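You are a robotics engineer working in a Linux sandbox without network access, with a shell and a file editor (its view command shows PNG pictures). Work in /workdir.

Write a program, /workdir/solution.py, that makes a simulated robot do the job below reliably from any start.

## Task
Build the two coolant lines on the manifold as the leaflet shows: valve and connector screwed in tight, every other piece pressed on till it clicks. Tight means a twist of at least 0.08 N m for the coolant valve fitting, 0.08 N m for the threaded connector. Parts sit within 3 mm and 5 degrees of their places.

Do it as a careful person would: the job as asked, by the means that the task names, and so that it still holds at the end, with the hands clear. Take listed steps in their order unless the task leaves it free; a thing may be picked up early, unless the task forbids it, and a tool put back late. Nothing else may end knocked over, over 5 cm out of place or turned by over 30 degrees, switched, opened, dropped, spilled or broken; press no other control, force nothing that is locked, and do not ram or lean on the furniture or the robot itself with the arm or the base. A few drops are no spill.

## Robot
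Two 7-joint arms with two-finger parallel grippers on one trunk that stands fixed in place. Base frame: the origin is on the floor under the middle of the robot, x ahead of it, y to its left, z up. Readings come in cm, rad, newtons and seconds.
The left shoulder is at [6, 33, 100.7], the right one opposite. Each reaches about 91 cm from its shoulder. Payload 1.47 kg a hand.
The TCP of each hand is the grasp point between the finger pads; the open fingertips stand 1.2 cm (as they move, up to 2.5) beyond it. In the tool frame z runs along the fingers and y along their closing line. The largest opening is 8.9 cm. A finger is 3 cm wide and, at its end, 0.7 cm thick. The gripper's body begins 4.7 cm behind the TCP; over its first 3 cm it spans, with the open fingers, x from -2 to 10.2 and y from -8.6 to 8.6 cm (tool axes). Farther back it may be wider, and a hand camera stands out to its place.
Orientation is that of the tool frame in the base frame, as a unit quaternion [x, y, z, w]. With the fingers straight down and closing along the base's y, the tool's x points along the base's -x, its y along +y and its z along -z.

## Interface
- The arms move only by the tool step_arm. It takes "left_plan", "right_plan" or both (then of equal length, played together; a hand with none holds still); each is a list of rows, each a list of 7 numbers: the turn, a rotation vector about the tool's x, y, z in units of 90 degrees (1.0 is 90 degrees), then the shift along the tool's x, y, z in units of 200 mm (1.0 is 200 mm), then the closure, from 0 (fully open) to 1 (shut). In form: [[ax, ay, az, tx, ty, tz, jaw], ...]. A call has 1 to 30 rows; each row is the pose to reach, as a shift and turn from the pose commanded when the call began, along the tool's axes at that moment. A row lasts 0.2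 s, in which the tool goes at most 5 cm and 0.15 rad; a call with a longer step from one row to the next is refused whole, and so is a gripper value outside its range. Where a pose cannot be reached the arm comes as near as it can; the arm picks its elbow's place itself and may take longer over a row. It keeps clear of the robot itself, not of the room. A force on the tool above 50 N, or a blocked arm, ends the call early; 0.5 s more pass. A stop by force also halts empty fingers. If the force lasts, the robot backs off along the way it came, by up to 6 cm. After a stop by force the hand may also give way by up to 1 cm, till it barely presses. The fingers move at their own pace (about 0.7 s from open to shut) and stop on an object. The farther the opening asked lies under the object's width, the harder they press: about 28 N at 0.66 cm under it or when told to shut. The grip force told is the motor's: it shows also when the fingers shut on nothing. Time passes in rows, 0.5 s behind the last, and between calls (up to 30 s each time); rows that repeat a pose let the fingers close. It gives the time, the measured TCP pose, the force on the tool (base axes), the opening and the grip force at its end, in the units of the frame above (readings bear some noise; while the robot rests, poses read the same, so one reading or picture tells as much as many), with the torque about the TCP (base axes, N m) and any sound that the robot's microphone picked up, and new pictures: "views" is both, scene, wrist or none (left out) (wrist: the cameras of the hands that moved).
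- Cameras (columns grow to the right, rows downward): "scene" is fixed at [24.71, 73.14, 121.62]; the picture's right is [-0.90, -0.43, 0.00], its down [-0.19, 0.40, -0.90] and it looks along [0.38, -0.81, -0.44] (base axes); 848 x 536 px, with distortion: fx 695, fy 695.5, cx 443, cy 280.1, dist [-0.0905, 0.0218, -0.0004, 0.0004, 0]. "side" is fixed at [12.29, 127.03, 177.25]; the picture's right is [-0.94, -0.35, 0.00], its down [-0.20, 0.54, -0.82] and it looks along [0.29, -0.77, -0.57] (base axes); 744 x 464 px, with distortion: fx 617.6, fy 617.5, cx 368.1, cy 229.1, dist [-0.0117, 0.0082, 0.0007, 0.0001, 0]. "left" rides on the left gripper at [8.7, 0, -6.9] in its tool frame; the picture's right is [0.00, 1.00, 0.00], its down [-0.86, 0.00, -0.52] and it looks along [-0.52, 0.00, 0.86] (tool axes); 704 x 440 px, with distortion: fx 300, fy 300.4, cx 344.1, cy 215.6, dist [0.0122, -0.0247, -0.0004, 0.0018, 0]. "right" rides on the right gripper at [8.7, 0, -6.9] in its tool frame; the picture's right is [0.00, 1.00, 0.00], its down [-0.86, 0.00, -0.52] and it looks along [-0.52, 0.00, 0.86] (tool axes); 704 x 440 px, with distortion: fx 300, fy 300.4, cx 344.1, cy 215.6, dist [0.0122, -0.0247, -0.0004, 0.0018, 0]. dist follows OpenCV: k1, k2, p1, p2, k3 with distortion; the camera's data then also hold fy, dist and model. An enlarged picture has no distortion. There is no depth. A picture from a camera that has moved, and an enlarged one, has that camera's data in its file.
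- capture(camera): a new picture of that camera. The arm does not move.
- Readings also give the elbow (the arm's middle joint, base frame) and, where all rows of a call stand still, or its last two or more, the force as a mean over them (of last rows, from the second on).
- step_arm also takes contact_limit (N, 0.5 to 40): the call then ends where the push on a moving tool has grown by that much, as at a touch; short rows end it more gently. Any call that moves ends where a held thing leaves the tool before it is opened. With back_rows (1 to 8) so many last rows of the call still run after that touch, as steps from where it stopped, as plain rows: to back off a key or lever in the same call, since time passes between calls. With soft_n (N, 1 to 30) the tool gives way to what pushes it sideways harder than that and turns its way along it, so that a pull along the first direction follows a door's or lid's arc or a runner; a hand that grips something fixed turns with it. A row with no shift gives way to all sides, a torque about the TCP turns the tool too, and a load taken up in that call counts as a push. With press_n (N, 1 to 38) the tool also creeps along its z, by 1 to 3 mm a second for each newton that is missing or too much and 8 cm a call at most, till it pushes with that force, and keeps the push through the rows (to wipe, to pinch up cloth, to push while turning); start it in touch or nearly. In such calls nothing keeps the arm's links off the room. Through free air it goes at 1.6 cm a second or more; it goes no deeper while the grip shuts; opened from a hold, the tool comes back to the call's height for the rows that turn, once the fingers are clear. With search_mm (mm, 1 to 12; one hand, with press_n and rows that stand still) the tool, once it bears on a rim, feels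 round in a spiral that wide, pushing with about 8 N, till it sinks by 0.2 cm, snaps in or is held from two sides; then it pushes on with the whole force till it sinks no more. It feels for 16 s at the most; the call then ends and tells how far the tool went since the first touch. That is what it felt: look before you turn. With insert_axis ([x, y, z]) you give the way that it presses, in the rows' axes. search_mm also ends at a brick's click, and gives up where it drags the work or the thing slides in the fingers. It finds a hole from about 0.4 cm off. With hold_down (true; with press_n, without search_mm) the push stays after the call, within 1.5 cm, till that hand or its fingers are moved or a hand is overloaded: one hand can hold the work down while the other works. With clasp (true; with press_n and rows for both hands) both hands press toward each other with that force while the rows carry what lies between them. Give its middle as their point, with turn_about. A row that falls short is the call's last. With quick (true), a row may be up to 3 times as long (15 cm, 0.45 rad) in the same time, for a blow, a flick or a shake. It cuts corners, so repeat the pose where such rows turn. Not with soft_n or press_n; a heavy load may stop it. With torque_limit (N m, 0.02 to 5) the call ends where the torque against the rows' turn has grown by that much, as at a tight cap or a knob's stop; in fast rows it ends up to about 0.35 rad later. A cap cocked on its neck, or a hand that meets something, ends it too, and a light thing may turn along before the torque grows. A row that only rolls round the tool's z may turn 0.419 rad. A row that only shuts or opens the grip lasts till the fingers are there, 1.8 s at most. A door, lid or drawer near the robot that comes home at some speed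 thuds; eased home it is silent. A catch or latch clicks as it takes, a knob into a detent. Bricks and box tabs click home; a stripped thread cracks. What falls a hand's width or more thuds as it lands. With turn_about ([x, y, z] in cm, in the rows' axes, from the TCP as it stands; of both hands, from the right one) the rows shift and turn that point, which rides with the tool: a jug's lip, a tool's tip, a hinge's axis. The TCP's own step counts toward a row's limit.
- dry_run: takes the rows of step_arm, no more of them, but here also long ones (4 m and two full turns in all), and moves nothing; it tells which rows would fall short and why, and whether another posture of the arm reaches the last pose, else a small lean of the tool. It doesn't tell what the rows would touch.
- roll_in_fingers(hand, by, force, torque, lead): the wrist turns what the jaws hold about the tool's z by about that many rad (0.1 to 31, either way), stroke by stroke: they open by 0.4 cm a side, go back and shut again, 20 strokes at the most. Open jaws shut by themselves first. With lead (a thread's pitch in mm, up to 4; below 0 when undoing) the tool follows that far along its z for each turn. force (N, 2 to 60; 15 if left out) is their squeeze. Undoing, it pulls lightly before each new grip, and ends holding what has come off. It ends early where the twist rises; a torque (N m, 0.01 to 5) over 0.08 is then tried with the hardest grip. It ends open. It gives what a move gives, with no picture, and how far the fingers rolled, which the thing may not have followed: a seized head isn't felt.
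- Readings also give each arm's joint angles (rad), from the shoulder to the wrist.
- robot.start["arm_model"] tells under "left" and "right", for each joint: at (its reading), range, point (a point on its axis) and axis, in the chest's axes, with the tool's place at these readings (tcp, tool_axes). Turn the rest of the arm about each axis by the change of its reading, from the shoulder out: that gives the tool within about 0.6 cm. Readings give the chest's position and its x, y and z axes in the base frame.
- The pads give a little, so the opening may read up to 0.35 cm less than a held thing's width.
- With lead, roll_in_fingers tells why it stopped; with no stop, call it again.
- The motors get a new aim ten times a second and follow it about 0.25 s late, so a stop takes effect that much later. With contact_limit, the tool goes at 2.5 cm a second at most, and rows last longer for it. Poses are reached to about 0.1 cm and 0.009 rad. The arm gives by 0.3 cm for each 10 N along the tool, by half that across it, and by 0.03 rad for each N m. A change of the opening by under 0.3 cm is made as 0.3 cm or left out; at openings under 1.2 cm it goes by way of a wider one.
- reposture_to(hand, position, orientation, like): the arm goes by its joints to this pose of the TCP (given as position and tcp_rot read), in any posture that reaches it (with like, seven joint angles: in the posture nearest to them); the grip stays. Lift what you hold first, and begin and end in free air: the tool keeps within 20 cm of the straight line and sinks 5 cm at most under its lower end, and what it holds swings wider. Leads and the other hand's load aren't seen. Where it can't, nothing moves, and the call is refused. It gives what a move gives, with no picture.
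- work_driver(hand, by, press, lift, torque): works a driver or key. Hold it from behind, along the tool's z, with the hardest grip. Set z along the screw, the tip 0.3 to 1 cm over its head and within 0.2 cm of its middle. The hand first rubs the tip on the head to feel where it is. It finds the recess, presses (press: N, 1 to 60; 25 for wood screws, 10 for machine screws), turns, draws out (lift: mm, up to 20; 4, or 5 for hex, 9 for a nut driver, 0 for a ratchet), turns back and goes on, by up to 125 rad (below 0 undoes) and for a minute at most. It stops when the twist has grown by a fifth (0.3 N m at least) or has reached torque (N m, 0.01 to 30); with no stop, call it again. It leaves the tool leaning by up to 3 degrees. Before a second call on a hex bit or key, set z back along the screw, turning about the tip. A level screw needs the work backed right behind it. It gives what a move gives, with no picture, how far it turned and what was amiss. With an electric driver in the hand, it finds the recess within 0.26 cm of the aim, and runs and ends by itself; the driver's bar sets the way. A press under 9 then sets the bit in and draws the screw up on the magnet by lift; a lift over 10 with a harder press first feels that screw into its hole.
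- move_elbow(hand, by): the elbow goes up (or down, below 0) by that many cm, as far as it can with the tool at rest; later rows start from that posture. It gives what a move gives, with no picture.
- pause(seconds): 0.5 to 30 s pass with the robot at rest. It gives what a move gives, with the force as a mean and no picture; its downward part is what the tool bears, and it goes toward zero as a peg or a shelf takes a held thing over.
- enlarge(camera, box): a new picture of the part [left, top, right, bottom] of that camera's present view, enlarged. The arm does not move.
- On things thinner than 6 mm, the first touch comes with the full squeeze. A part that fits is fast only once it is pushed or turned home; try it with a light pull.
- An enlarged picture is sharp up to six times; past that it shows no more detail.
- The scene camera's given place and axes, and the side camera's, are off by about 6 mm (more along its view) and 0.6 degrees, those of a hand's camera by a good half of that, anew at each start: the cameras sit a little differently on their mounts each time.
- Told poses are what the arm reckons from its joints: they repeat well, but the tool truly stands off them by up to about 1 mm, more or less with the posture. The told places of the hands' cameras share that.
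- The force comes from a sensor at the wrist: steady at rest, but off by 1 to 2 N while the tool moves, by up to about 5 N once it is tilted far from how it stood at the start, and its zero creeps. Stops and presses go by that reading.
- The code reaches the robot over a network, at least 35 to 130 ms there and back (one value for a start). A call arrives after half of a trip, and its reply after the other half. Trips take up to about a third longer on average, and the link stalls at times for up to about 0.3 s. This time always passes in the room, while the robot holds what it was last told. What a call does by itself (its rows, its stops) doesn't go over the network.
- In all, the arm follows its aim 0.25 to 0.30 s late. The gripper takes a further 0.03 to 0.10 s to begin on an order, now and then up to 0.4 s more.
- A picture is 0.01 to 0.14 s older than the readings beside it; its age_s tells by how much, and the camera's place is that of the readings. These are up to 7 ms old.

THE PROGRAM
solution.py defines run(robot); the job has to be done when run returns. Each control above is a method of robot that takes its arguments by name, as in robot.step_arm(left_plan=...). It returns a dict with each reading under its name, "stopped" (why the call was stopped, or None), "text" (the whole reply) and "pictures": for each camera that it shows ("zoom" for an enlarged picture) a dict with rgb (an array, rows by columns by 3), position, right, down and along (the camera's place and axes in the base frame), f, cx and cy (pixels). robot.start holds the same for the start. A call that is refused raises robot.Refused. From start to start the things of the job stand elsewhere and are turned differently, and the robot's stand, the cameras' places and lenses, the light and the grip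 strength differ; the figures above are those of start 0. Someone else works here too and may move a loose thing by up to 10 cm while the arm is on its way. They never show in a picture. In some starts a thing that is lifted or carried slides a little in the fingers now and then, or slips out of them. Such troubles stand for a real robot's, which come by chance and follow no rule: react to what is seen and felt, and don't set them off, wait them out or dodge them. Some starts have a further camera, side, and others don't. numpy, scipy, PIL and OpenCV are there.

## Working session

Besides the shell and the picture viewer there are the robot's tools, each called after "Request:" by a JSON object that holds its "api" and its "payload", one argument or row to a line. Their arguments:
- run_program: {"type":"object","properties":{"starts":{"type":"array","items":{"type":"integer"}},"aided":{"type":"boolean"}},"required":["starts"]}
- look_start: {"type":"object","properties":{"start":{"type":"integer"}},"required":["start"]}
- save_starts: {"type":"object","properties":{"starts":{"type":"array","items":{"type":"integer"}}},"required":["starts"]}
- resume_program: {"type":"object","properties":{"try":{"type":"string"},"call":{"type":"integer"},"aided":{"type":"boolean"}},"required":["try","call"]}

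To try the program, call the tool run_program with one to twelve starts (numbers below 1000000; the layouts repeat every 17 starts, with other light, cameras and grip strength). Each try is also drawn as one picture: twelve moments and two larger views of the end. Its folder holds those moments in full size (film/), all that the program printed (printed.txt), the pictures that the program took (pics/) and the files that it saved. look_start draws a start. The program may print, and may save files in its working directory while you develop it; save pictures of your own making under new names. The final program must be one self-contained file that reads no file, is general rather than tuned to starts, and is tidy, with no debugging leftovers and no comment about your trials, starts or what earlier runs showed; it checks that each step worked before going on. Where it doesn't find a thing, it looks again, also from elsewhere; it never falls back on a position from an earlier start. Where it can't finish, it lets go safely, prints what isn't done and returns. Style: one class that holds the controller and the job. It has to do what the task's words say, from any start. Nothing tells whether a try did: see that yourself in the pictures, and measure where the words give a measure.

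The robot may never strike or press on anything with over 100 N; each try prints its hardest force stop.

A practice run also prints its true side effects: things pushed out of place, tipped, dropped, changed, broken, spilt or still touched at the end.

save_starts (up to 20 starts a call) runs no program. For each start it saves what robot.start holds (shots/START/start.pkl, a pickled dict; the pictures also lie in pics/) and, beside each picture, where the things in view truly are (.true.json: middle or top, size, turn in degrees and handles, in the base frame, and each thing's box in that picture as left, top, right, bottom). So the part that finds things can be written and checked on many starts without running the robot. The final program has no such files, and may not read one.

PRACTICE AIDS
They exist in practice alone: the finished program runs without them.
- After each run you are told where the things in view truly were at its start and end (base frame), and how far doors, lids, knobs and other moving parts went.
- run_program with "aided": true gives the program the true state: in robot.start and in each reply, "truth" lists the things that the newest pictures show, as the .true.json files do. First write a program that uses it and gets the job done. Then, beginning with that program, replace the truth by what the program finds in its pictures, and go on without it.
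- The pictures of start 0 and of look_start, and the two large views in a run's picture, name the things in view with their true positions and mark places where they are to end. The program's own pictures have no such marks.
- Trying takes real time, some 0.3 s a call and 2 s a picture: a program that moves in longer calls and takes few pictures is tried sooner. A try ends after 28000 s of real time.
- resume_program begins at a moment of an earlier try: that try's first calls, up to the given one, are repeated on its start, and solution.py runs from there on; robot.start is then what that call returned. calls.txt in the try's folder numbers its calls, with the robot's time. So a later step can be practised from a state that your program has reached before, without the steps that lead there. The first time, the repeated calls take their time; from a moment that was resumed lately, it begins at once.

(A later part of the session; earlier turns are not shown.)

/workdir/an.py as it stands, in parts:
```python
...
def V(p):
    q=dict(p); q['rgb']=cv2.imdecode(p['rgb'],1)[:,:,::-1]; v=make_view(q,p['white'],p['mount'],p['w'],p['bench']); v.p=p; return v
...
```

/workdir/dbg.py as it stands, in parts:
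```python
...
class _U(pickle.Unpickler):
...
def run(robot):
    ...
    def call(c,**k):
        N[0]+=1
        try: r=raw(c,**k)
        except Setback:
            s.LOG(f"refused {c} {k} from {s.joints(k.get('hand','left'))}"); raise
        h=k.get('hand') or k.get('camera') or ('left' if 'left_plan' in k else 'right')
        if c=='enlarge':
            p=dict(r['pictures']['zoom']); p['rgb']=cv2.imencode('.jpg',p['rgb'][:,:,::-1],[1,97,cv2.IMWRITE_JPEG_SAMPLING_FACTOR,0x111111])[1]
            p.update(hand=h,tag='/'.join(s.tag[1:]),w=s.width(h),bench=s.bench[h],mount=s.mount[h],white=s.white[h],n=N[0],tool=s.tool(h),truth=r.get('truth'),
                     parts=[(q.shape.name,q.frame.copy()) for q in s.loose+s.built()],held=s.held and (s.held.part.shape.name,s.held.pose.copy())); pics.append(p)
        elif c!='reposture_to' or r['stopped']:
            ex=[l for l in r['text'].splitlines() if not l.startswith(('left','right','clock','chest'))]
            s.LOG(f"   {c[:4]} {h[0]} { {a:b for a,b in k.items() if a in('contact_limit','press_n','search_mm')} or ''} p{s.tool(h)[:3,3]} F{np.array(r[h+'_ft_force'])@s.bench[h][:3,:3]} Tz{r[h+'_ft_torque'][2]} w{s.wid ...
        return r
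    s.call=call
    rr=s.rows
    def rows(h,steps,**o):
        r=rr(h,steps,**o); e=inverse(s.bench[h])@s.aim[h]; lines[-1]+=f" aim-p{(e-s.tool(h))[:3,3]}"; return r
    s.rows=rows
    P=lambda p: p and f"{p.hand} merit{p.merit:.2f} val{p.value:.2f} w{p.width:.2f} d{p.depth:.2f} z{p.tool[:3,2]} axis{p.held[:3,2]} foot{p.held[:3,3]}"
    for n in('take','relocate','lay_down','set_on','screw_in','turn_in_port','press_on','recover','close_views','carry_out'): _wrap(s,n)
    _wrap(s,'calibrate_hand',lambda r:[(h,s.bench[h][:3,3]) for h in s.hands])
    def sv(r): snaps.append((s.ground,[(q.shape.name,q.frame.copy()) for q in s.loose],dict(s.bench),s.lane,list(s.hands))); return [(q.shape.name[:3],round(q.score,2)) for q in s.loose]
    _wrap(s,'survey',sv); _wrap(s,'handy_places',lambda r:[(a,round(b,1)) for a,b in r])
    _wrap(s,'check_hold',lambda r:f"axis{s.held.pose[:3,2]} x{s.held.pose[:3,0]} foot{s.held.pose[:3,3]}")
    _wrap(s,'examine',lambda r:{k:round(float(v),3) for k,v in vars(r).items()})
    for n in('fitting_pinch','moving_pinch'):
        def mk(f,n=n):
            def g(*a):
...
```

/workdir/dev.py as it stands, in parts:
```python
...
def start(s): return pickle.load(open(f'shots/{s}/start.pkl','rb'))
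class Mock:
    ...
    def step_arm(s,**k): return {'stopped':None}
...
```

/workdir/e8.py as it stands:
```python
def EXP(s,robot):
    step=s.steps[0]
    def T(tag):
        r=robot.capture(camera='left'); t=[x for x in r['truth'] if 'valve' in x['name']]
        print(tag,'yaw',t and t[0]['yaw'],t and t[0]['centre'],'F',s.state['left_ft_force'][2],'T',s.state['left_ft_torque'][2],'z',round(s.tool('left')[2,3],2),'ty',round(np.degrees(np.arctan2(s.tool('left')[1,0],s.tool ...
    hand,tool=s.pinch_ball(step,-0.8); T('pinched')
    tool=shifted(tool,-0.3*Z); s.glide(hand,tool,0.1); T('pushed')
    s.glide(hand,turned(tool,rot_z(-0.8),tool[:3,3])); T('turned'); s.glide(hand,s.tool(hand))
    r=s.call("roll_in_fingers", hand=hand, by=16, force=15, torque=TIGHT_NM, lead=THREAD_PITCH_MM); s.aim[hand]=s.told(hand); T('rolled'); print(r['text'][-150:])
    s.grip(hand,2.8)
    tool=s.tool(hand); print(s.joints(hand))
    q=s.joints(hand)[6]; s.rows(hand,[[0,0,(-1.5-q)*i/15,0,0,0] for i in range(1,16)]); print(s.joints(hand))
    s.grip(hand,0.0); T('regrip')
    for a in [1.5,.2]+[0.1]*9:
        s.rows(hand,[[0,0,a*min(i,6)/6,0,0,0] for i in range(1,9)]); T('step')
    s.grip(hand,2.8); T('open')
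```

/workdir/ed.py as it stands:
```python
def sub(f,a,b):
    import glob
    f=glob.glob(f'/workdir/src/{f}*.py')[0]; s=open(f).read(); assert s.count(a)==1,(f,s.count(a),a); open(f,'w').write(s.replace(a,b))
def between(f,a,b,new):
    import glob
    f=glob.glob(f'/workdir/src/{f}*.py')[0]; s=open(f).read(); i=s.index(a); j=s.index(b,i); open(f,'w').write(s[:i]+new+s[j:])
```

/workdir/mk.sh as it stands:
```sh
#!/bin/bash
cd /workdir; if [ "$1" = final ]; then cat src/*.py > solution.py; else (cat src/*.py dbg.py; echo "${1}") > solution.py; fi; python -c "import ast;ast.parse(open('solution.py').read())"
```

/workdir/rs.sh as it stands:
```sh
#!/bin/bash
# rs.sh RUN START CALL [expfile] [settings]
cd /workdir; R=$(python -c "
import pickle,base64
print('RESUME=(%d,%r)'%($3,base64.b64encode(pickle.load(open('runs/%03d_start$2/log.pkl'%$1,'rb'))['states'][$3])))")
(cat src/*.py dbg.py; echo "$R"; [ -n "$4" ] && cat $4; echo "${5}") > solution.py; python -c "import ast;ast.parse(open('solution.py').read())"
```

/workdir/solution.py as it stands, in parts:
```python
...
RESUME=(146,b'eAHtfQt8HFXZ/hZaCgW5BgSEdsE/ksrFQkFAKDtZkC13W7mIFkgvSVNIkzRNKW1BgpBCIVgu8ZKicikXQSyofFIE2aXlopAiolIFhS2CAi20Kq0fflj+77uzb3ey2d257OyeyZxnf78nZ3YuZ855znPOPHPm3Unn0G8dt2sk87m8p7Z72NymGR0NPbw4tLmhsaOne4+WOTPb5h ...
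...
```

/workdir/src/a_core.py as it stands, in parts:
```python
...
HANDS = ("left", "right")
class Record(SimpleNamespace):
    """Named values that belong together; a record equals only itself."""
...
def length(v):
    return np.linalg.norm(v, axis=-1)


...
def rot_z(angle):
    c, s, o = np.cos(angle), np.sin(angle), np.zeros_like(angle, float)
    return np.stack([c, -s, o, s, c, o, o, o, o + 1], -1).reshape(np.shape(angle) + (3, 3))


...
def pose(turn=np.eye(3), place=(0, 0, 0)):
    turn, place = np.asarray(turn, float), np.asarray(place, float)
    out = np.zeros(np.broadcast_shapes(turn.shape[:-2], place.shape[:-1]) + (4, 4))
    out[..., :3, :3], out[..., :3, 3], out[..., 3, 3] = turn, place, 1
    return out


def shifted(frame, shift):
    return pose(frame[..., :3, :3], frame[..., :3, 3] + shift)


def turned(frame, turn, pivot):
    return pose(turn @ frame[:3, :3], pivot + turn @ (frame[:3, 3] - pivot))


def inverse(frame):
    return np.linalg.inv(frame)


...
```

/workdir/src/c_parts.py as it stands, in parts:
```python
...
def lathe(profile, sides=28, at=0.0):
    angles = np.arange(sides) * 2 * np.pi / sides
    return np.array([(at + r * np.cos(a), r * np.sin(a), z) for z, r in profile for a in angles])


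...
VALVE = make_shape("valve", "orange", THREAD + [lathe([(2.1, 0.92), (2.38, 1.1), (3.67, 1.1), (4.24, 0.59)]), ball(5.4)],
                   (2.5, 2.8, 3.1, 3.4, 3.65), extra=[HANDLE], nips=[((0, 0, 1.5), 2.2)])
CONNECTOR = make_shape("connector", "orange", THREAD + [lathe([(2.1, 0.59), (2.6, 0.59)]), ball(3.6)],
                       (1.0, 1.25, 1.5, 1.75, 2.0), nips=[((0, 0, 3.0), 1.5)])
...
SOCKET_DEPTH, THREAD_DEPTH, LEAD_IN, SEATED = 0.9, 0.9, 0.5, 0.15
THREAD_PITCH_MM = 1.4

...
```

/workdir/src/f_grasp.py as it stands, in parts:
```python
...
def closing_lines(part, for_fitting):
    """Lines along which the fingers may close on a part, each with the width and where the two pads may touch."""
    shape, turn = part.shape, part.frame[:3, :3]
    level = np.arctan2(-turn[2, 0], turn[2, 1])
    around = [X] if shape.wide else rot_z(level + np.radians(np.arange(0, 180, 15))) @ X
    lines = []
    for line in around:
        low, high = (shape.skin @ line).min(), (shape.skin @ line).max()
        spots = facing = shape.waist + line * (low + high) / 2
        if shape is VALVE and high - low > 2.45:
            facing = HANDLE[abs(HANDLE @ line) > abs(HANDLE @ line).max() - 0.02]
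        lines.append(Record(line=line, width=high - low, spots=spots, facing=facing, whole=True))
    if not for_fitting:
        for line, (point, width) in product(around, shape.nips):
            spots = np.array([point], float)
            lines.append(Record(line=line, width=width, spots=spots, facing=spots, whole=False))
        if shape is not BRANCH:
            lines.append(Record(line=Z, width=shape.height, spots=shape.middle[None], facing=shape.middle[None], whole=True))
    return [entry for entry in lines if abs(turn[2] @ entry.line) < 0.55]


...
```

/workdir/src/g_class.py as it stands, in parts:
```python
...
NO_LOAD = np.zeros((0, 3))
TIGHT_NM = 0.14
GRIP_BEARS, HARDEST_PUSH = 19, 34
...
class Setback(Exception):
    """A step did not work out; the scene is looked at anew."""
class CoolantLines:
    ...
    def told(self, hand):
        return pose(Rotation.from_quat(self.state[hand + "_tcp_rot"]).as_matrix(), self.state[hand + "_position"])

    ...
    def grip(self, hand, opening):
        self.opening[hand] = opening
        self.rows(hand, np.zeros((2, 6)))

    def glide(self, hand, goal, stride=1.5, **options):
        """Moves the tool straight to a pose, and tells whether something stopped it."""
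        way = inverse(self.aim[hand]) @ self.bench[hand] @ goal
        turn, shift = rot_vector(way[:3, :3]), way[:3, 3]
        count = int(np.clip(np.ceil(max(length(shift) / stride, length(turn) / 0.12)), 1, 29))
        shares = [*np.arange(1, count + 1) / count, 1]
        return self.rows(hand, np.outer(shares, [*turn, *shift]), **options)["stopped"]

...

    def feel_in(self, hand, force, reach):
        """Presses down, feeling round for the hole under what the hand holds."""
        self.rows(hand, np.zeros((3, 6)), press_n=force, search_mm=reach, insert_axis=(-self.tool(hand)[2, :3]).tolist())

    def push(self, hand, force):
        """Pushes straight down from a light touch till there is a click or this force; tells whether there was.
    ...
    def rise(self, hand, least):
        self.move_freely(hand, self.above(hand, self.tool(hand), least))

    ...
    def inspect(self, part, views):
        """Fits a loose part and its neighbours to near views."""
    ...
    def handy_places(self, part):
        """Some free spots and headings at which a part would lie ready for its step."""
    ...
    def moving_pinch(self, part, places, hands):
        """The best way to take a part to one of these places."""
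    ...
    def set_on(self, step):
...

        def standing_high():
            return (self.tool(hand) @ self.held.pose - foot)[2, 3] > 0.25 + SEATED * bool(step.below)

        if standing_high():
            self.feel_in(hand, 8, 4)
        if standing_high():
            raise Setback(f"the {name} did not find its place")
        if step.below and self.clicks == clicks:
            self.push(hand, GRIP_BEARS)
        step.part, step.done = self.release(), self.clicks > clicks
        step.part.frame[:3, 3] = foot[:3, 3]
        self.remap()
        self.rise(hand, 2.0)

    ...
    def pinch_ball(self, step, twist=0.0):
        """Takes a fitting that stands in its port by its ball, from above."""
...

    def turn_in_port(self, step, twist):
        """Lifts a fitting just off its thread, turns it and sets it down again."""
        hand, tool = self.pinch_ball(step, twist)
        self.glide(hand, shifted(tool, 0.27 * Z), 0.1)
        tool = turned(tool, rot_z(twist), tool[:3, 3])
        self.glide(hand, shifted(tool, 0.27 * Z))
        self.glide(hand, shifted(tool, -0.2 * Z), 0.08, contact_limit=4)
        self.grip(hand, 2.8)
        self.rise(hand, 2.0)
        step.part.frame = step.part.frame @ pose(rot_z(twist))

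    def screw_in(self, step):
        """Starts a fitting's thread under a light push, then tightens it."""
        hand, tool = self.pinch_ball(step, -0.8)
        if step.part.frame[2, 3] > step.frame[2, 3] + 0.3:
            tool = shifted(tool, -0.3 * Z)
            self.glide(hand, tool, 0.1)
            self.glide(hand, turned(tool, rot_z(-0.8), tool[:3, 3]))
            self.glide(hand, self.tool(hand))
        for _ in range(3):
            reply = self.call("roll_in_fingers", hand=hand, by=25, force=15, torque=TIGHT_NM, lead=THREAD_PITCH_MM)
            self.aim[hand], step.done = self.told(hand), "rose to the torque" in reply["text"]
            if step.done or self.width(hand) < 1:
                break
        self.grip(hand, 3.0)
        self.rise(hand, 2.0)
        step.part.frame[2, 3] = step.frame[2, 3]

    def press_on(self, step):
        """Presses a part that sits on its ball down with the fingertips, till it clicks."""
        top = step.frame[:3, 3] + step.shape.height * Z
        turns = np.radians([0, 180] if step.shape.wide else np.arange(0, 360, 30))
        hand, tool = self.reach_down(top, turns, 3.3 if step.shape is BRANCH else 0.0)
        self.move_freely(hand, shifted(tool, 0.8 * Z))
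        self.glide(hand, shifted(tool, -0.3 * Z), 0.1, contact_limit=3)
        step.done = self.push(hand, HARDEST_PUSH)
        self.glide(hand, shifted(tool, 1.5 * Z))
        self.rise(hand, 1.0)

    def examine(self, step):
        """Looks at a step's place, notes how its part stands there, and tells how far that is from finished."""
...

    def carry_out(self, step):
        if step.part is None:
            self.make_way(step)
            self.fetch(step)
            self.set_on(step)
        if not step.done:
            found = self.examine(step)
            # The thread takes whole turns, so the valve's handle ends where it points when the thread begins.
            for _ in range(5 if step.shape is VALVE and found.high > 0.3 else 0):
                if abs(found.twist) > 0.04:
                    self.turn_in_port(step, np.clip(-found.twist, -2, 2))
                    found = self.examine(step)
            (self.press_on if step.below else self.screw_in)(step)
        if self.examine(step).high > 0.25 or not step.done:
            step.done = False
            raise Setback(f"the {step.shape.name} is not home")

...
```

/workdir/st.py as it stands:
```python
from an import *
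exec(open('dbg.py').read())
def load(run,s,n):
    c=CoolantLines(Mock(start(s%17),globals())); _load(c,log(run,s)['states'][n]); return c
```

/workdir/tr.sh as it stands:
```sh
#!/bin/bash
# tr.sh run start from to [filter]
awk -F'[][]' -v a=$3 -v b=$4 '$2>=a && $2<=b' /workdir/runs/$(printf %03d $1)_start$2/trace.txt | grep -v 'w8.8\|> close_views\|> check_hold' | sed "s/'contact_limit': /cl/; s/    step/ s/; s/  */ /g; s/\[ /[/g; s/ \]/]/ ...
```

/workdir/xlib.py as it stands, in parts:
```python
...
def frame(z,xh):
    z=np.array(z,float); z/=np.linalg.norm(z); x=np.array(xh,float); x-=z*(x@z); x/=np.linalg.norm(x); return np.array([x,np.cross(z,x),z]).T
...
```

View /workdir/v/a.png

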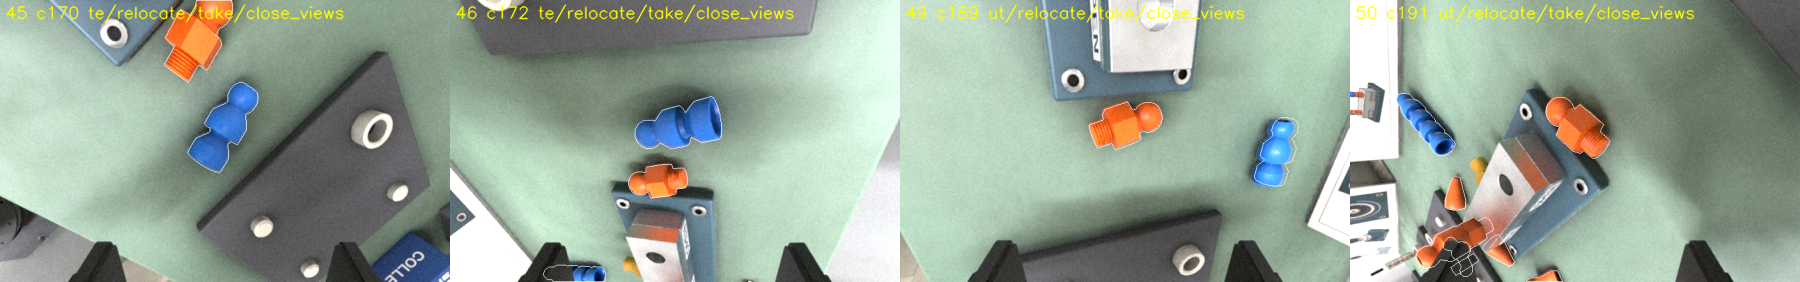

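Request:
{"api": "resume_program", "payload": {
  "try": "027_start0",
  "call": 146,
  "aided": true
}}

```text
start 0: the program crashed; ended at 228 s after 0 calls; force stops 0; side effects: none; picture: runs/028_start0/film.png
truly, at the start (base frame, cm): coolant valve fitting middle [52.1, 17.0, 72.9], turned -149.0 degrees; threaded connector middle [61.8, -3.1, 73.0], turned 103.0 degrees; short hose piece middle [60.2, -6.9, 73.0], turned 15.0 degrees; two-way branch middle [63.4, 23.3, 73.9], turned 179.0 degrees; round nozzle middle [68.2, 15.7, 72.8], turned -95.0 degrees; round nozzle middle [60.0, 14.8, 72.8], turned 27.0 degrees; long hose piece middle [74.7, 11.9, 73.0], turned 12.0 degrees; flat nozzle middle [54.9, 10.9, 72.8], turned -21.0 degrees; hose board middle [62.0, -17.3, 73.0], turned -90.0 degrees; hose board middle [64.1, 27.7, 73.0], turned -92.0 degrees; knurled chuck nut middle [58.2, 41.7, 74.3], turned -90.0 degrees; spares box middle [62.0, -32.8, 74.2], turned 4.0 degrees; depth stop middle [64.8, 41.7, 74.5], turned -90.0 degrees; chuck parts board middle [64.0, 41.7, 73.2], turned -90.0 degrees; long steel blank middle [70.6, 41.7, 77.2], turned -90.0 degrees; spares box middle [63.0, -41.8, 74.2], turned -3.0 degrees
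truly, at the end (base frame, cm): coolant valve fitting middle [61.5, 8.8, 77.8], turned -88.0 degrees; threaded connector middle [61.8, -3.1, 73.0], turned 103.0 degrees; short hose piece middle [60.2, -6.9, 73.0], turned 15.0 degrees; two-way branch middle [63.4, 23.3, 73.9], turned 179.0 degrees; round nozzle middle [68.2, 15.7, 72.8], turned -95.0 degrees; round nozzle middle [60.0, 14.8, 72.8], turned 27.0 degrees; long hose piece middle [74.7, 11.9, 73.0], turned 12.0 degrees; flat nozzle middle [54.9, 10.9, 72.8], turned -21.0 degrees; hose board middle [64.1, 27.7, 73.0], turned -92.0 degrees; coolant line leaflet middle [86.4, 6.0, 86.7], turned -90.0 degrees; hose board middle [62.0, -17.3, 73.0], turned -90.0 degrees; depth stop middle [64.8, 41.7, 74.5], turned -90.0 degrees; knurled chuck nut middle [58.2, 41.7, 74.3], turned -90.0 degrees; long steel blank middle [70.6, 41.7, 77.2], turned -90.0 degrees; chuck parts board middle [64.0, 41.7, 73.2], turned -90.0 degrees; door middle [-5.0, -52.2, 99.9], turned to 0.0 degrees (shut 0.0, open 100.0)
truly, parts that move: door turns from 0 (shut) to 100 (open) degrees: 0 at the start, 0 to 0 on the way, 0 at the end
Traceback (most recent call last):
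  File "solution.py", line 1798, in run
    s=CoolantLines(robot); pics=[]; lines=[]; s.tag=['top']; N=[0]; snaps=[]
  File "solution.py", line 1002, in __init__
    self.lens = {hand: robot.start["pictures"][hand] for hand in HANDS}
                       ~~~~~~~~~~~~~~~~~~~~~~~^^^^^^
KeyError: 'left'
```

```bash
cd /workdir && python - <<'E'
s=open('dbg.py').read()
s=s.replace("    s=CoolantLines(robot);","    if RESUME: robot.start['pictures']={h:robot.capture(camera=h)['pictures'][h] for h in HANDS}\n    s=CoolantLines(robot);")
open('dbg.py','w').write(s)
E
./rs.sh 27 0 146 e8.py
```

```text
(no output)
```

Request:
{"api": "resume_program", "payload": {
  "try": "027_start0",
  "call": 146,
  "aided": true
}}

```text
start 0: the program ran to its end; ended at 327 s after 43 calls; force stops 0; side effects: none; picture: runs/029_start0/film.png
truly, at the start (base frame, cm): coolant valve fitting middle [52.1, 17.0, 72.9], turned -149.0 degrees; threaded connector middle [61.8, -3.1, 73.0], turned 103.0 degrees; short hose piece middle [60.2, -6.9, 73.0], turned 15.0 degrees; two-way branch middle [63.4, 23.3, 73.9], turned 179.0 degrees; round nozzle middle [68.2, 15.7, 72.8], turned -95.0 degrees; round nozzle middle [60.0, 14.8, 72.8], turned 27.0 degrees; long hose piece middle [74.7, 11.9, 73.0], turned 12.0 degrees; flat nozzle middle [54.9, 10.9, 72.8], turned -21.0 degrees; hose board middle [62.0, -17.3, 73.0], turned -90.0 degrees; hose board middle [64.1, 27.7, 73.0], turned -92.0 degrees; knurled chuck nut middle [58.2, 41.7, 74.3], turned -90.0 degrees; spares box middle [62.0, -32.8, 74.2], turned 4.0 degrees; depth stop middle [64.8, 41.7, 74.5], turned -90.0 degrees; chuck parts board middle [64.0, 41.7, 73.2], turned -90.0 degrees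; long steel blank middle [70.6, 41.7, 77.2], turned -90.0 degrees; spares box middle [63.0, -41.8, 74.2], turned -3.0 degrees
truly, at the end (base frame, cm): coolant valve fitting middle [61.5, 8.7, 77.4], turned -80.0 degrees; threaded connector middle [61.8, -3.1, 73.0], turned 103.0 degrees; short hose piece middle [60.2, -6.9, 73.0], turned 15.0 degrees; two-way branch middle [63.4, 23.3, 73.9], turned 179.0 degrees; round nozzle middle [68.2, 15.7, 72.8], turned -95.0 degrees; round nozzle middle [60.0, 14.8, 72.8], turned 27.0 degrees; long hose piece middle [74.7, 11.9, 73.0], turned 12.0 degrees; flat nozzle middle [54.9, 10.9, 72.8], turned -21.0 degrees; hose board middle [64.1, 27.7, 73.0], turned -92.0 degrees; coolant line leaflet middle [86.4, 6.0, 86.7], turned -90.0 degrees; hose board middle [62.0, -17.3, 73.0], turned -90.0 degrees; depth stop middle [64.8, 41.7, 74.5], turned -90.0 degrees; knurled chuck nut middle [58.2, 41.7, 74.3], turned -90.0 degrees; chuck parts board middle [64.0, 41.7, 73.2], turned -90.0 degrees; long steel blank middle [70.6, 41.7, 77.2], turned -90.0 degrees; door middle [-5.0, -52.2, 99.9], turned to 0.0 degrees (shut 0.0, open 100.0)
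truly, parts that move: door turns from 0 (shut) to 100 (open) degrees: 0 at the start, 0 to 0 on the way, 0 at the end
[151] pinched yaw -87.0 [61.5, 8.8, 77.8] F 0.6 T 0.0 z 9.81 ty -59.8
[152] pushed yaw -87.0 [61.6, 8.8, 77.8] F 5.4 T 0.0 z 9.81 ty -59.8
[153] turned yaw -133.0 [61.6, 9.1, 77.8] F 5.5 T 0.02 z 9.79 ty -105.5
[155] rolled yaw 29.0 [62.2, 8.4, 77.5] F 0.0 T 0.0 z 9.57 ty -122.9
[155] 1, -31.0, 124.92]
chest position: [0.0, 0.0, 100.71]
chest axes: [[1.0, 0.0, 0.0], [0.0, 1.0, 0.0], [0.0, 0.0, 1.0]]
fingers rolled: 16.005
strokes: 7
[156] [ 0.11  0.68  0.38  1.58 -0.3   0.94 -1.56]
[157] [ 0.1   0.68  0.39  1.58 -0.31  0.94 -1.61]
[158] regrip yaw 29.0 [62.2, 8.4, 77.5] F 0.4 T -0.02 z 9.59 ty -126.2
[159] step yaw -56.0 [61.6, 8.5, 77.4] F 0.3 T -0.01 z 9.57 ty 147.8
[160] step yaw -68.0 [61.5, 8.6, 77.4] F 0.3 T -0.01 z 9.58 ty 136.5
[161] step yaw -74.0 [61.5, 8.7, 77.4] F -0.1 T -0.01 z 9.58 ty 130.7
[162] step yaw -79.0 [61.5, 8.7, 77.4] F -0.3 T 0.0 z 9.57 ty 125.1
[163] step yaw -80.0 [61.5, 8.7, 77.4] F 0.4 T 0.0 z 9.57 ty 124.4
[164] step yaw -80.0 [61.5, 8.7, 77.4] F 0.0 T 0.0 z 9.57 ty 124.4
[165] step yaw -80.0 [61.5, 8.7, 77.4] F 0.2 T 0.02 z 9.57 ty 124.4
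[166] step yaw -80.0 [61.5, 8.7, 77.4] F -0.2 T 0.04 z 9.57 ty 124.0
[167] step yaw -80.0 [61.5, 8.7, 77.4] F 0.0 T -0.01 z 9.57 ty 123.3
[168] step yaw -80.0 [61.5, 8.7, 77.4] F 0.1 T -0.02 z 9.57 ty 123.3
[169] step yaw -80.0 [61.5, 8.7, 77.4] F 0.1 T -0.03 z 9.58 ty 123.3
[170] open yaw -80.0 [61.5, 8.7, 77.4] F 0.3 T -0.01 z 9.59 ty 123.2
calls 170 clock 327 cpu 2
```

```bash
cd /workdir && cat > e9.py <<'E'
import numpy as np
def run(robot):
    def go(rz=0,z=0,w=0.0,n=6,tag='',see=True,**k):
        rows=[[0,0,rz*i/n/(np.pi/2),0,0,z*i/n/20,1-w/8.9] for i in list(range(1,n+1))+[n,n]]
        r=robot.step_arm(left_plan=rows,views='wrist' if see else 'none',**k)
        t=[x for x in r.get('truth',[]) if 'valve' in x['name']]
        t=t[0] if t else {}
        if see: print(tag,'Fz',r['left_ft_force'][2],'Tz',r['left_ft_torque'][2],'q7',r['left_joint angles'][6],r['stopped'] and r['stopped'][:50],t.get('yaw'))
    go(w=2.8,n=1,see=False); go(rz=-2.5,w=2.8,n=20,tag='back'); go(n=1,tag='shut')
    for i in range(10): go(rz=0.07,tag='cw')
    go(w=2.8,n=1,tag='open'); go(n=1,see=False)
    for i in range(5): go(rz=-0.07,tag='ccw')
E
cp e9.py solution.py; tail -3 runs/029_start0/calls.txt
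```

```text
187 325.4 s capture
188 327.0 s step_arm
189 327.1 s capture
```

Request:
{"api": "resume_program", "payload": {
  "try": "029_start0",
  "call": 189,
  "aided": true
}}

```text
start 0: the program ran to its end; ended at 372 s after 20 calls; force stops 0; side effects: cl valve is still touched; picture: runs/030_start0/film.png
truly, at the start (base frame, cm): coolant valve fitting middle [52.1, 17.0, 72.9], turned -149.0 degrees; threaded connector middle [61.8, -3.1, 73.0], turned 103.0 degrees; short hose piece middle [60.2, -6.9, 73.0], turned 15.0 degrees; two-way branch middle [63.4, 23.3, 73.9], turned 179.0 degrees; round nozzle middle [68.2, 15.7, 72.8], turned -95.0 degrees; round nozzle middle [60.0, 14.8, 72.8], turned 27.0 degrees; long hose piece middle [74.7, 11.9, 73.0], turned 12.0 degrees; flat nozzle middle [54.9, 10.9, 72.8], turned -21.0 degrees; hose board middle [62.0, -17.3, 73.0], turned -90.0 degrees; hose board middle [64.1, 27.7, 73.0], turned -92.0 degrees; knurled chuck nut middle [58.2, 41.7, 74.3], turned -90.0 degrees; spares box middle [62.0, -32.8, 74.2], turned 4.0 degrees; depth stop middle [64.8, 41.7, 74.5], turned -90.0 degrees; chuck parts board middle [64.0, 41.7, 73.2], turned -90.0 degrees; long steel blank middle [70.6, 41.7, 77.2], turned -90.0 degrees; spares box middle [63.0, -41.8, 74.2], turned -3.0 degrees
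truly, at the end (base frame, cm): coolant valve fitting middle [61.5, 8.9, 77.4], turned -99.0 degrees; threaded connector middle [61.8, -3.1, 73.0], turned 103.0 degrees; short hose piece middle [60.2, -6.9, 73.0], turned 15.0 degrees; two-way branch middle [63.4, 23.3, 73.9], turned 179.0 degrees; round nozzle middle [68.2, 15.7, 72.8], turned -95.0 degrees; round nozzle middle [60.0, 14.8, 72.8], turned 27.0 degrees; long hose piece middle [74.7, 11.9, 73.0], turned 12.0 degrees; flat nozzle middle [54.9, 10.9, 72.8], turned -21.0 degrees; hose board middle [64.1, 27.7, 73.0], turned -92.0 degrees; coolant line leaflet middle [86.4, 6.0, 86.7], turned -90.0 degrees; hose board middle [62.0, -17.3, 73.0], turned -90.0 degrees; depth stop middle [64.8, 41.7, 74.5], turned -90.0 degrees; knurled chuck nut middle [58.2, 41.7, 74.3], turned -90.0 degrees; chuck parts board middle [64.0, 41.7, 73.2], turned -90.0 degrees; long steel blank middle [70.6, 41.7, 77.2], turned -90.0 degrees; door middle [-5.0, -52.2, 99.9], turned to 0.0 degrees (shut 0.0, open 100.0)
truly, parts that move: door turns from 0 (shut) to 100 (open) degrees: 0 at the start, 0 to 0 on the way, 0 at the end
back Fz 0.0 Tz -0.01 q7 -0.562 None -80.0
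shut Fz 0.2 Tz 0.03 q7 -0.562 None -80.0
cw Fz 0.1 Tz 0.14 q7 -0.623 None -83.0
cw Fz -0.2 Tz 0.16 q7 -0.693 None -86.0
cw Fz 0.2 Tz 0.16 q7 -0.763 None -89.0
cw Fz -0.4 Tz 0.19 q7 -0.836 None -92.0
cw Fz -0.1 Tz 0.22 q7 -0.901 None -93.0
cw Fz -0.4 Tz 0.19 q7 -0.977 None -93.0
cw Fz -0.1 Tz 0.22 q7 -1.042 None -93.0
cw Fz -0.1 Tz 0.26 q7 -1.115 None -93.0
cw Fz -0.3 Tz 0.29 q7 -1.18 None -95.0
cw Fz -0.4 Tz 0.32 q7 -1.25 None -99.0
open Fz 0.0 Tz -0.01 q7 -1.25 None -99.0
ccw Fz -0.3 Tz 0.15 q7 -1.187 None -99.0
ccw Fz -0.2 Tz 0.09 q7 -1.119 None -99.0
ccw Fz -0.1 Tz 0.08 q7 -1.049 None -99.0
ccw Fz 0.1 Tz 0.13 q7 -0.979 None -99.0
ccw Fz -0.4 Tz 0.04 q7 -0.908 None -99.0
```

```bash
cd /workdir
python - <<'E'
from ed import *
sub('g',"    def glide(self, hand, goal, stride=1.5, **options):","    def glide(self, hand, goal, stride=1.5, swing=0.12, **options):")
sub('g',"length(turn) / 0.12)), 1, 29))","length(turn) / swing)), 1, 29))")
sub('g',"    def feel_in(",'''    def twist(self, hand, angle, **options):
        """Turns the tool about the upright through its TCP, and tells whether something stopped it."""
        aim = inverse(self.bench[hand]) @ self.aim[hand]
        return self.glide(hand, turned(aim, rot_z(angle), aim[:3, 3]), **options)

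    def feel_in(''')
between('g',"    def turn_in_port(","    def press_on",'''    def turn_in_port(self, step, twist):
        """Lifts a fitting just off its thread, turns it and sets it down again."""
        hand, tool = self.pinch_ball(step, twist)
        self.glide(hand, shifted(tool, 0.27 * Z), 0.1)
        self.twist(hand, twist)
        self.glide(hand, shifted(self.tool(hand), -0.5 * Z), 0.08, contact_limit=4)
        self.let_go_of_ball(hand)
        step.part.frame = step.part.frame @ pose(rot_z(twist))

    def let_go_of_ball(self, hand):
        self.glide(hand, self.tool(hand))
        self.grip(hand, 2.8)
        self.rise(hand, 2.0)

    def screw_in(self, step):
        """Starts a fitting's thread under a light push, and runs it in till a little of it is left."""
        hand, tool = self.pinch_ball(step, -0.8)
        self.glide(hand, shifted(tool, -0.3 * Z), 0.1)
        self.twist(hand, -0.8)
        self.glide(hand, self.tool(hand))
        self.call("roll_in_fingers", hand=hand, by=THREAD_TURNS * 2 * np.pi - 1.7, force=15, torque=0.06, lead=THREAD_PITCH_MM)
        self.aim[hand], step.part.frame[2, 3] = self.told(hand), step.frame[2, 3]
        self.let_go_of_ball(hand)

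    def tighten(self, step):
        """Turns a fitting on slowly till it resists, then a little more, and tells whether it has borne the twist."""
        hand, _ = self.pinch_ball(step, -1.7)
        idle = self.state[hand + "_ft_torque"][2]
        for _ in range(2):
            if self.twist(hand, -0.8, swing=0.028, torque_limit=TIGHT_NM):
                break
        self.twist(hand, -0.08, swing=0.02)
        self.rows(hand, np.zeros((3, 6)))
        tight = self.state[hand + "_ft_torque"][2] - idle > TIGHT_NM
        self.let_go_of_ball(hand)
        return tight

''')
sub('g',"TIGHT_NM = 0.14","TIGHT_NM = 0.1")
sub('c',"THREAD_PITCH_MM = 1.4","THREAD_TURNS, THREAD_PITCH_MM = 3, 1.4")
between('g',"        if not step.done:\n            found = self.examine(step)","        if self.examine(step).high",'''        if not step.done and step.below:
            self.examine(step)
            self.press_on(step)
        elif not step.done:
            self.fasten(step)
''')
sub('g',"    def carry_out(self, step):",'''    def fasten(self, step):
        """Screws a fitting tight. Its thread takes whole turns, so the valve's handle is first set as it is to end."""
        found = self.examine(step)
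        if found.high > 0.25:
            for _ in range(5 if step.shape is VALVE else 0):
                if abs(found.twist) > 0.035:
                    self.turn_in_port(step, np.clip(-found.twist, -2, 2))
                    found = self.examine(step)
            self.screw_in(step)
        step.done = any(self.tighten(step) for _ in range(4))

    def carry_out(self, step):''')
between('g',"        def standing_high():","        if step.below and self.clicks",'''        def height():
            return (self.tool(hand) @ self.held.pose - foot)[2, 3] - SEATED * bool(step.below)

        first = height()
        if first > 0.22:
            self.feel_in(hand, 8, 4)
        if height() > 0.42 + 0.1 * (first - height() > 0.3):
            raise Setback(f"the {name} did not find its place")
''')
sub('f',"""            lines.append(Record(line=Z, width=shape.height, spots=shape.middle[None], facing=shape.middle[None], whole=True))""",
"""            spots = lathe([(shape.height / 2, 0.25)], 8)
            lines.append(Record(line=Z, width=shape.height, spots=spots, facing=spots, whole=True))""")
s=open('dbg.py').read().replace("'screw_in',","'screw_in','tighten',").replace("('contact_limit','press_n','search_mm')","('contact_limit','press_n','search_mm','torque_limit')"); open('dbg.py','w').write(s)
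E
cat > t15.py <<'E'
from st import *
c=load(27,0,186); part=[p for p in c.loose if p.shape is CONNECTOR][0]
P=log(27,0)['pics']; c.inspect(part,[V(p) for p in P[-2:]]); print(part.frame)
pl=c.handy_places(part); p=c.moving_pinch(part,pl,['right']); print(p and (p.merit,p.depth,p.tool))
E
python t15.py;  ./mk.sh 'TRIES=1'
```

```text
[[-0.22   0.003  0.975 -1.884]
 [ 0.975 -0.008  0.22  -8.659]
 [ 0.008  1.    -0.001  0.94 ]
 [ 0.     0.     0.     1.   ]]
(np.float64(1.2738460939982026), np.float64(0.5099983571290143), array([[-0.22 ,  0.975, -0.001,  0.147],
       [ 0.975,  0.22 , -0.   , -9.472],
       [ 0.   , -0.001, -1.   ,  2.563],
       [ 0.   ,  0.   ,  0.   ,  1.   ]]))
```

Request:
{"api": "run_program", "payload": {
  "starts": [2,0,1,4]
}}

```text
start 2: the program ran to its end; ended at 425 s after 229 calls; force stops 1, the hardest at 50 N; side effects: cl connector is still touched; picture: runs/031_start2/film.png
truly, at the start (base frame, cm): coolant valve fitting middle [74.0, 21.5, 72.9], turned -178.0 degrees; threaded connector middle [56.1, -3.8, 73.0], turned -156.0 degrees; short hose piece middle [62.5, -9.6, 73.0], turned -134.0 degrees; two-way branch middle [67.1, 5.6, 73.2], turned -179.0 degrees; round nozzle middle [50.4, -7.4, 72.8], turned -168.0 degrees; round nozzle middle [60.7, -21.9, 73.8], turned 33.0 degrees; long hose piece middle [74.2, -14.6, 73.0], turned -159.0 degrees; flat nozzle middle [71.9, -7.4, 72.8], turned 49.0 degrees; knurled chuck nut middle [58.2, 36.7, 74.3], turned -90.0 degrees; hose board middle [62.0, 22.7, 73.0], turned -90.0 degrees; depth stop middle [64.8, 36.7, 74.5], turned -90.0 degrees; chuck parts board middle [64.0, 36.7, 73.2], turned -90.0 degrees; long steel blank middle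 [70.6, 36.7, 77.2], turned -90.0 degrees; hose board middle [60.0, -20.5, 73.0], turned -93.0 degrees
truly, at the end (base frame, cm): coolant valve fitting middle [61.5, 3.9, 77.4], turned -104.0 degrees; threaded connector middle [56.7, 10.8, 83.0], turned 113.0 degrees; short hose piece middle [62.5, -9.6, 73.0], turned -134.0 degrees; two-way branch middle [67.1, 5.6, 73.2], turned -179.0 degrees; round nozzle middle [50.4, -7.4, 72.8], turned -168.0 degrees; round nozzle middle [60.7, -21.9, 73.8], turned 33.0 degrees; long hose piece middle [74.2, -14.6, 73.0], turned -159.0 degrees; flat nozzle middle [71.9, -7.4, 72.8], turned 49.0 degrees; hose board middle [62.0, 22.7, 73.0], turned -90.0 degrees; knurled chuck nut middle [58.2, 36.7, 74.3], turned -90.0 degrees; depth stop middle [64.8, 36.7, 74.5], turned -90.0 degrees; chuck parts board middle [64.0, 36.7, 73.2], turned -90.0 degrees; long steel blank middle [70.6, 36.7, 77.2], turned -90.0 degrees; coolant line leaflet middle [86.9, -1.7, 86.7], turned -92.0 degrees; hose board middle [60.0, -20.5, 73.0], turned -93.0 degrees; spares box middle [62.0, -37.8, 74.2], turned 4.0 degrees
truly, parts that move: door turns from 0 (shut) to 100 (open) degrees: 0 at the start, 0 to 0 on the way, 0 at the end
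[227] Setback: the arm did not get through: stopped (left hand): the force on the tool passed its limit at 50 N (the readings are from after the stop); the commanded pose is now the measured one.
raceback (most recent call last):
  File "solution.py", line 1877, in run
    else: s.run()
          ~~~~~^^
  File "solution.py", line 1782, in run
    self.build()
    ~~~~~~~~~~^^
  File "solution.py", line 1778, in build
    self.rest(hand)
    ~~~~~~~~~^^^^^^
  File "solution.py", line 1251, in rest
    self.travel(hand, self.resting[hand])
    ~~~~~~~~~~~^^^^^^^^^^^^^^^^^^^^^^^^^^
  File "solution.py", line 1218, in travel
    reply = self.call("reposture_to", hand=hand, position=tool[:3, 3].tolist(), like=stop.tolist(),
                      orientation=Rotation.from_matrix(tool[:3, :3]).as_quat().tolist())
  File "solution.py", line 1829, in call
    try: r=raw(c,**k)
           ~~~^^^^^^^
  File "solution.py", line 1023, in call
    raise Setback(f"{control} was refused: {refusal}") from refusal
<run_path>.Setback: reposture_to was refused: it found no way there; nothing moved

calls 229 clock 425 cpu 32

start 0: the program ran to its end; ended at 620 s after 318 calls; force stops 0; side effects: none; picture: runs/031_start0/film.png
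truly, at the start (base frame, cm): coolant valve fitting middle [52.1, 17.0, 72.9], turned -149.0 degrees; threaded connector middle [61.8, -3.1, 73.0], turned 103.0 degrees; short hose piece middle [60.2, -6.9, 73.0], turned 15.0 degrees; two-way branch middle [63.4, 23.3, 73.9], turned 179.0 degrees; round nozzle middle [68.2, 15.7, 72.8], turned -95.0 degrees; round nozzle middle [60.0, 14.8, 72.8], turned 27.0 degrees; long hose piece middle [74.7, 11.9, 73.0], turned 12.0 degrees; flat nozzle middle [54.9, 10.9, 72.8], turned -21.0 degrees; hose board middle [62.0, -17.3, 73.0], turned -90.0 degrees; hose board middle [64.1, 27.7, 73.0], turned -92.0 degrees; knurled chuck nut middle [58.2, 41.7, 74.3], turned -90.0 degrees; spares box middle [62.0, -32.8, 74.2], turned 4.0 degrees; depth stop middle [64.8, 41.7, 74.5], turned -90.0 degrees; chuck parts board middle [64.0, 41.7, 73.2], turned -90.0 degrees; long steel blank middle [70.6, 41.7, 77.2], turned -90.0 degrees; spares box middle [63.0, -41.8, 74.2], turned -3.0 degrees
truly, at the end (base frame, cm): coolant valve fitting middle [61.5, 8.9, 77.4], turned -99.0 degrees; threaded connector middle [62.0, 1.6, 76.5], turned 43.0 degrees; short hose piece middle [58.9, -9.5, 73.0], turned -106.0 degrees; two-way branch middle [63.4, 23.3, 73.9], turned 179.0 degrees; round nozzle middle [68.2, 15.7, 72.8], turned -95.0 degrees; round nozzle middle [60.0, 14.8, 72.8], turned 27.0 degrees; long hose piece middle [74.7, 11.9, 73.0], turned 12.0 degrees; flat nozzle middle [54.9, 10.9, 72.8], turned -21.0 degrees; door middle [-5.0, -52.2, 99.9], turned to 0.0 degrees (shut 0.0, open 100.0); knurled chuck nut middle [58.2, 41.7, 74.3], turned -90.0 degrees; spares box middle [62.0, -32.8, 74.2], turned 4.0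 degrees; spares box middle [63.0, -41.8, 74.2], turned -3.0 degrees; depth stop middle [64.8, 41.7, 74.5], turned -90.0 degrees; chuck parts board middle [64.0, 41.7, 73.2], turned -90.0 degrees
truly, parts that move: door turns from 0 (shut) to 100 (open) degrees: 0 at the start, 0 to 0 on the way, 0 at the end
[316] Setback: the connector is not home.
[318] Not done: connector, short hose, branch, round nozzle, round nozzle, long hose, flat nozzle
calls 318 clock 620 cpu 34

start 1: the program ran to its end; ended at 762 s after 392 calls; force stops 0; side effects: none; picture: runs/031_start1/film.png
truly, at the start (base frame, cm): coolant valve fitting middle [56.3, 18.9, 72.9], turned -36.0 degrees; threaded connector middle [57.2, -4.4, 73.0], turned 69.0 degrees; short hose piece middle [73.4, 11.2, 73.0], turned 24.0 degrees; two-way branch middle [80.6, 18.2, 72.9], turned 7.0 degrees; round nozzle middle [61.5, 3.9, 72.8], turned 82.0 degrees; round nozzle middle [57.5, -20.4, 72.8], turned 177.0 degrees; long hose piece middle [66.8, -5.8, 73.0], turned -60.0 degrees; flat nozzle middle [61.0, 10.2, 72.8], turned 169.0 degrees; hose board middle [68.5, -18.3, 73.0], turned -105.0 degrees; spares box middle [67.0, -32.8, 74.2], turned 4.0 degrees; knurled chuck nut middle [63.2, 41.7, 74.3], turned -90.0 degrees; hose board middle [66.6, 27.1, 73.0], turned -96.0 degrees; spares box middle [68.0, -41.8, 74.2], turned -3.0 degrees
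truly, at the end (base frame, cm): coolant valve fitting middle [66.5, 8.9, 77.4], turned -102.0 degrees; threaded connector middle [67.0, 1.6, 76.5], turned 73.0 degrees; short hose piece middle [67.0, 1.6, 79.6], turned -15.0 degrees; two-way branch middle [67.0, 1.6, 83.1], turned 87.0 degrees; round nozzle middle [61.9, 2.7, 72.8], turned -45.0 degrees; round nozzle middle [57.5, -20.4, 72.8], turned 177.0 degrees; long hose piece middle [66.8, -5.8, 73.0], turned -60.0 degrees; flat nozzle middle [60.7, 9.7, 72.8], turned 160.0 degrees; door middle [0.0, -52.2, 99.9], turned to 0.0 degrees (shut 0.0, open 100.0); knurled chuck nut middle [63.2, 41.7, 74.3], turned -90.0 degrees
truly, parts that move: door turns from 0 (shut) to 100 (open) degrees: 0 at the start, 0 to 0 on the way, 0 at the end
[382] Setback: the hand was held up on its way.
[390] Setback: the round nozzle is not where it was.
[392] Not done: round nozzle, round nozzle, long hose, flat nozzle
calls 392 clock 762 cpu 43

start 4: the program ran to its end; ended at 144 s after 94 calls; force stops 1, the hardest at 65 N; side effects: cl valve is still touched; picture: runs/031_start4/film.png
truly, at the start (base frame, cm): coolant valve fitting middle [46.7, -33.5, 73.2], turned -39.0 degrees; threaded connector middle [33.3, -60.8, 74.0], turned 44.0 degrees; short hose piece middle [50.4, -24.8, 73.0], turned 81.0 degrees; two-way branch middle [62.1, -39.1, 72.9], turned -52.0 degrees; round nozzle middle [58.3, -31.5, 72.8], turned -134.0 degrees; round nozzle middle [41.2, -42.8, 72.8], turned -51.0 degrees; long hose piece middle [35.8, -51.5, 74.0], turned 50.0 degrees; flat nozzle middle [46.8, -51.5, 72.8], turned -150.0 degrees; hose board middle [38.4, -57.6, 73.0], turned -139.0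 degrees; spares box middle [24.2, -63.5, 74.2], turned -41.0 degrees; coolant line leaflet middle [61.2, -58.6, 86.7], turned -136.0 degrees; spares box middle [33.1, -73.0, 74.2], turned -47.0 degrees; spares box middle [18.6, -70.6, 74.2], turned -48.0 degrees; spares box middle [27.3, -79.5, 74.2], turned -42.0 degrees; knurled chuck nut middle [74.2, -8.1, 74.3], turned -135.0 degrees; hose board middle [65.3, -27.3, 73.0], turned -136.0 degrees
truly, at the end (base frame, cm): coolant valve fitting middle [54.7, -29.2, 75.5], turned 131.0 degrees; threaded connector middle [33.3, -60.8, 74.0], turned 44.0 degrees; short hose piece middle [50.4, -24.8, 73.0], turned 81.0 degrees; two-way branch middle [62.1, -39.1, 72.9], turned -52.0 degrees; round nozzle middle [58.3, -31.5, 72.8], turned -134.0 degrees; round nozzle middle [41.2, -42.8, 72.8], turned -51.0 degrees; long hose piece middle [35.8, -51.5, 74.0], turned 50.0 degrees; flat nozzle middle [46.8, -51.5, 72.8], turned -150.0 degrees; hose board middle [65.3, -27.3, 73.0], turned -136.0 degrees; knurled chuck nut middle [74.2, -8.1, 74.3], turned -135.0 degrees; coolant line leaflet middle [61.2, -58.6, 86.7], turned -136.0 degrees; depth stop middle [78.8, -12.8, 74.5], turned -135.0 degrees; chuck parts board middle [78.3, -12.2, 73.2], turned -135.0 degrees; hose board middle [38.4, -57.6, 73.0], turned -139.0 degrees; long steel blank middle [82.9, -16.9, 77.2], turned -135.0 degrees; spares box middle [24.2, -63.5, 74.2], turned -41.0 degrees
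[94] Setback: the arm did not get through: stopped (right hand): the force on the tool passed its limit at 65 N (the readings are from after the stop); the commanded pose is now the measured one.
Traceback (most recent call last):
  File "solution.py", line 1877, in run
    else: s.run()
          ~~~~~^^
  File "solution.py", line 1782, in run
    self.build()
    ~~~~~~~~~~^^
  File "solution.py", line 1778, in build
    self.rest(hand)
    ~~~~~~~~~^^^^^^
  File "solution.py", line 1251, in rest
    self.travel(hand, self.resting[hand])
    ~~~~~~~~~~~^^^^^^^^^^^^^^^^^^^^^^^^^^
  File "solution.py", line 1215, in travel
    raise Setback("no clear way for the arm")
<run_path>.Setback: no clear way for the arm

calls 94 clock 144 cpu 25
```

```bash
cd /workdir; ./tr.sh 31 2 215 230 . 330 | sed 's/aim-p.*//'; sed -n 222,229p runs/031_start2/calls.txt; ./tr.sh 31 4 78 95 . 330| sed 's/aim-p.*//'; sed -n 88,95p runs/031_start4/calls.txt
```

```text
[217] s l p[0.85 22.35 9.32] F[0.4 -0.2 -0.1] Tz-0.01 w3.4 g0.2 
[218] s l {cl8} p[0.84 22.33 6.02] F[0.2 -0.1 0.3] Tz0.0 w3.4 g0.1 
[219] s l {cl3} p[0.87 22.3 3.85] F[0.1 -0.4 0.2] Tz-0.02 w3.4 g0.1 
[220] s l p[0.87 22.3 3.85] F[0. -0.3 0.2] Tz-0.01 w2.21 g27.7 
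[221] s l {cl8} p[0.87 22.31 5.33] F[0. 0. -0.3] Tz0.0 w2.21 g27.5 
[222] s l {cl8} p[0.88 22.28 8.86] F[0.1 -0.3 -0.1] Tz-0.02 w2.21 g27.5 
[223] < check_hold axis[0.99 0. -0.16] x[0. -1. 0.02] foot[-2.43 0. 2.33] cpu0.1
[223] > set_on connector
[227] repo l p[-3.98 2.08 7.48] F[-2.9 0.58 0.5] Tz0.02 w2.21 g27.4 stops so far: 1, the hardest at 50 N stopped (left hand): the force on the tool passed its limit at 50 N (the readings are from after the stop) 
[227] !! Setback: the arm did not get through: stopped (left hand): the force on the tool passed its limit at 50 N (the readings are from after the stop); the commanded pose is now the measured one.
[229] refused reposture_to {'hand': 'left', 'position': [30.989999999999995, 41.0, 102.96370145638825], 'like': [-0.381231886679346, -0.7618823190327119, 0.05106526077508471, 2.493273162757899, 0.03570430946968795, 1.4096513491426297, 1.1500000000000001], 'orientation': [0.731688868873821, 0.6816387600233341, 2.41428472910873e-1
222 417.1 s step_arm
223 417.2 s enlarge
224 418.8 s reposture_to
225 420.4 s reposture_to
226 421.9 s reposture_to
227 423.3 s reposture_to
228 424.9 s reposture_to
[79] fitting_pinch right merit2.28 val3.14 w3.18 d0.45 z[-0. -0.17 -0.98] axis[0.98 -0. -0.18] foot[-2.94 -0.49 2.28]
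[82] s r p[3.24 17.32 9.3] F[-0.14 0.28 -0.5] Tz0.0 w4.38 g0.0 
[83] s r {cl8} p[3.18 17.3 6.04] F[0. 0.14 -0.3] Tz0.0 w4.38 g0.0 
[84] s r {cl3} p[3.23 17.31 4.02] F[-0.07 -0.07 0.3] Tz0.0 w4.38 g0.5 stopped in row 10 (right hand): TOUCH 
[85] s r p[3.23 17.31 4.02] F[-0.14 -0.28 0.3] Tz0.01 w4.38 g0.4 
[86] s r p[3.19 17.37 4.18] F[-1.41 0.85 2.5] Tz0.0 w2.69 g27.2 
[87] s r {cl8} p[3.21 17.39 5.66] F[-0.07 0.07 -0.1] Tz0.0 w2.69 g27.9 
[88] s r {cl8} p[3.19 17.36 9.19] F[0. 0. -0.6] Tz0.01 w2.69 g28.0 
[89] < check_hold axis[0.99 0.01 -0.15] x[0.14 -0.37 0.92] foot[-3.12 -0.03 2.38] cpu0.0
[89] > set_on valve
[94] repo r p[-4.09 6.62 4.84] F[-1.7 3.68 2.1] Tz0.21 w2.76 g28.2 stops so far: 1, the hardest at 65 N stopped (right hand): the force on the tool passed its limit at 65 N (the readings are from after the stop) 
[94] !! Setback: the arm did not get through: stopped (right hand): the force on the tool passed its limit at 65 N (the readings are from after the stop); the commanded pose is now the measured one.
88 136.4 s step_arm
89 136.7 s enlarge
90 138.6 s reposture_to
91 140.2 s reposture_to
92 141.1 s reposture_to
93 142.2 s reposture_to
94 144.3 s reposture_to
```

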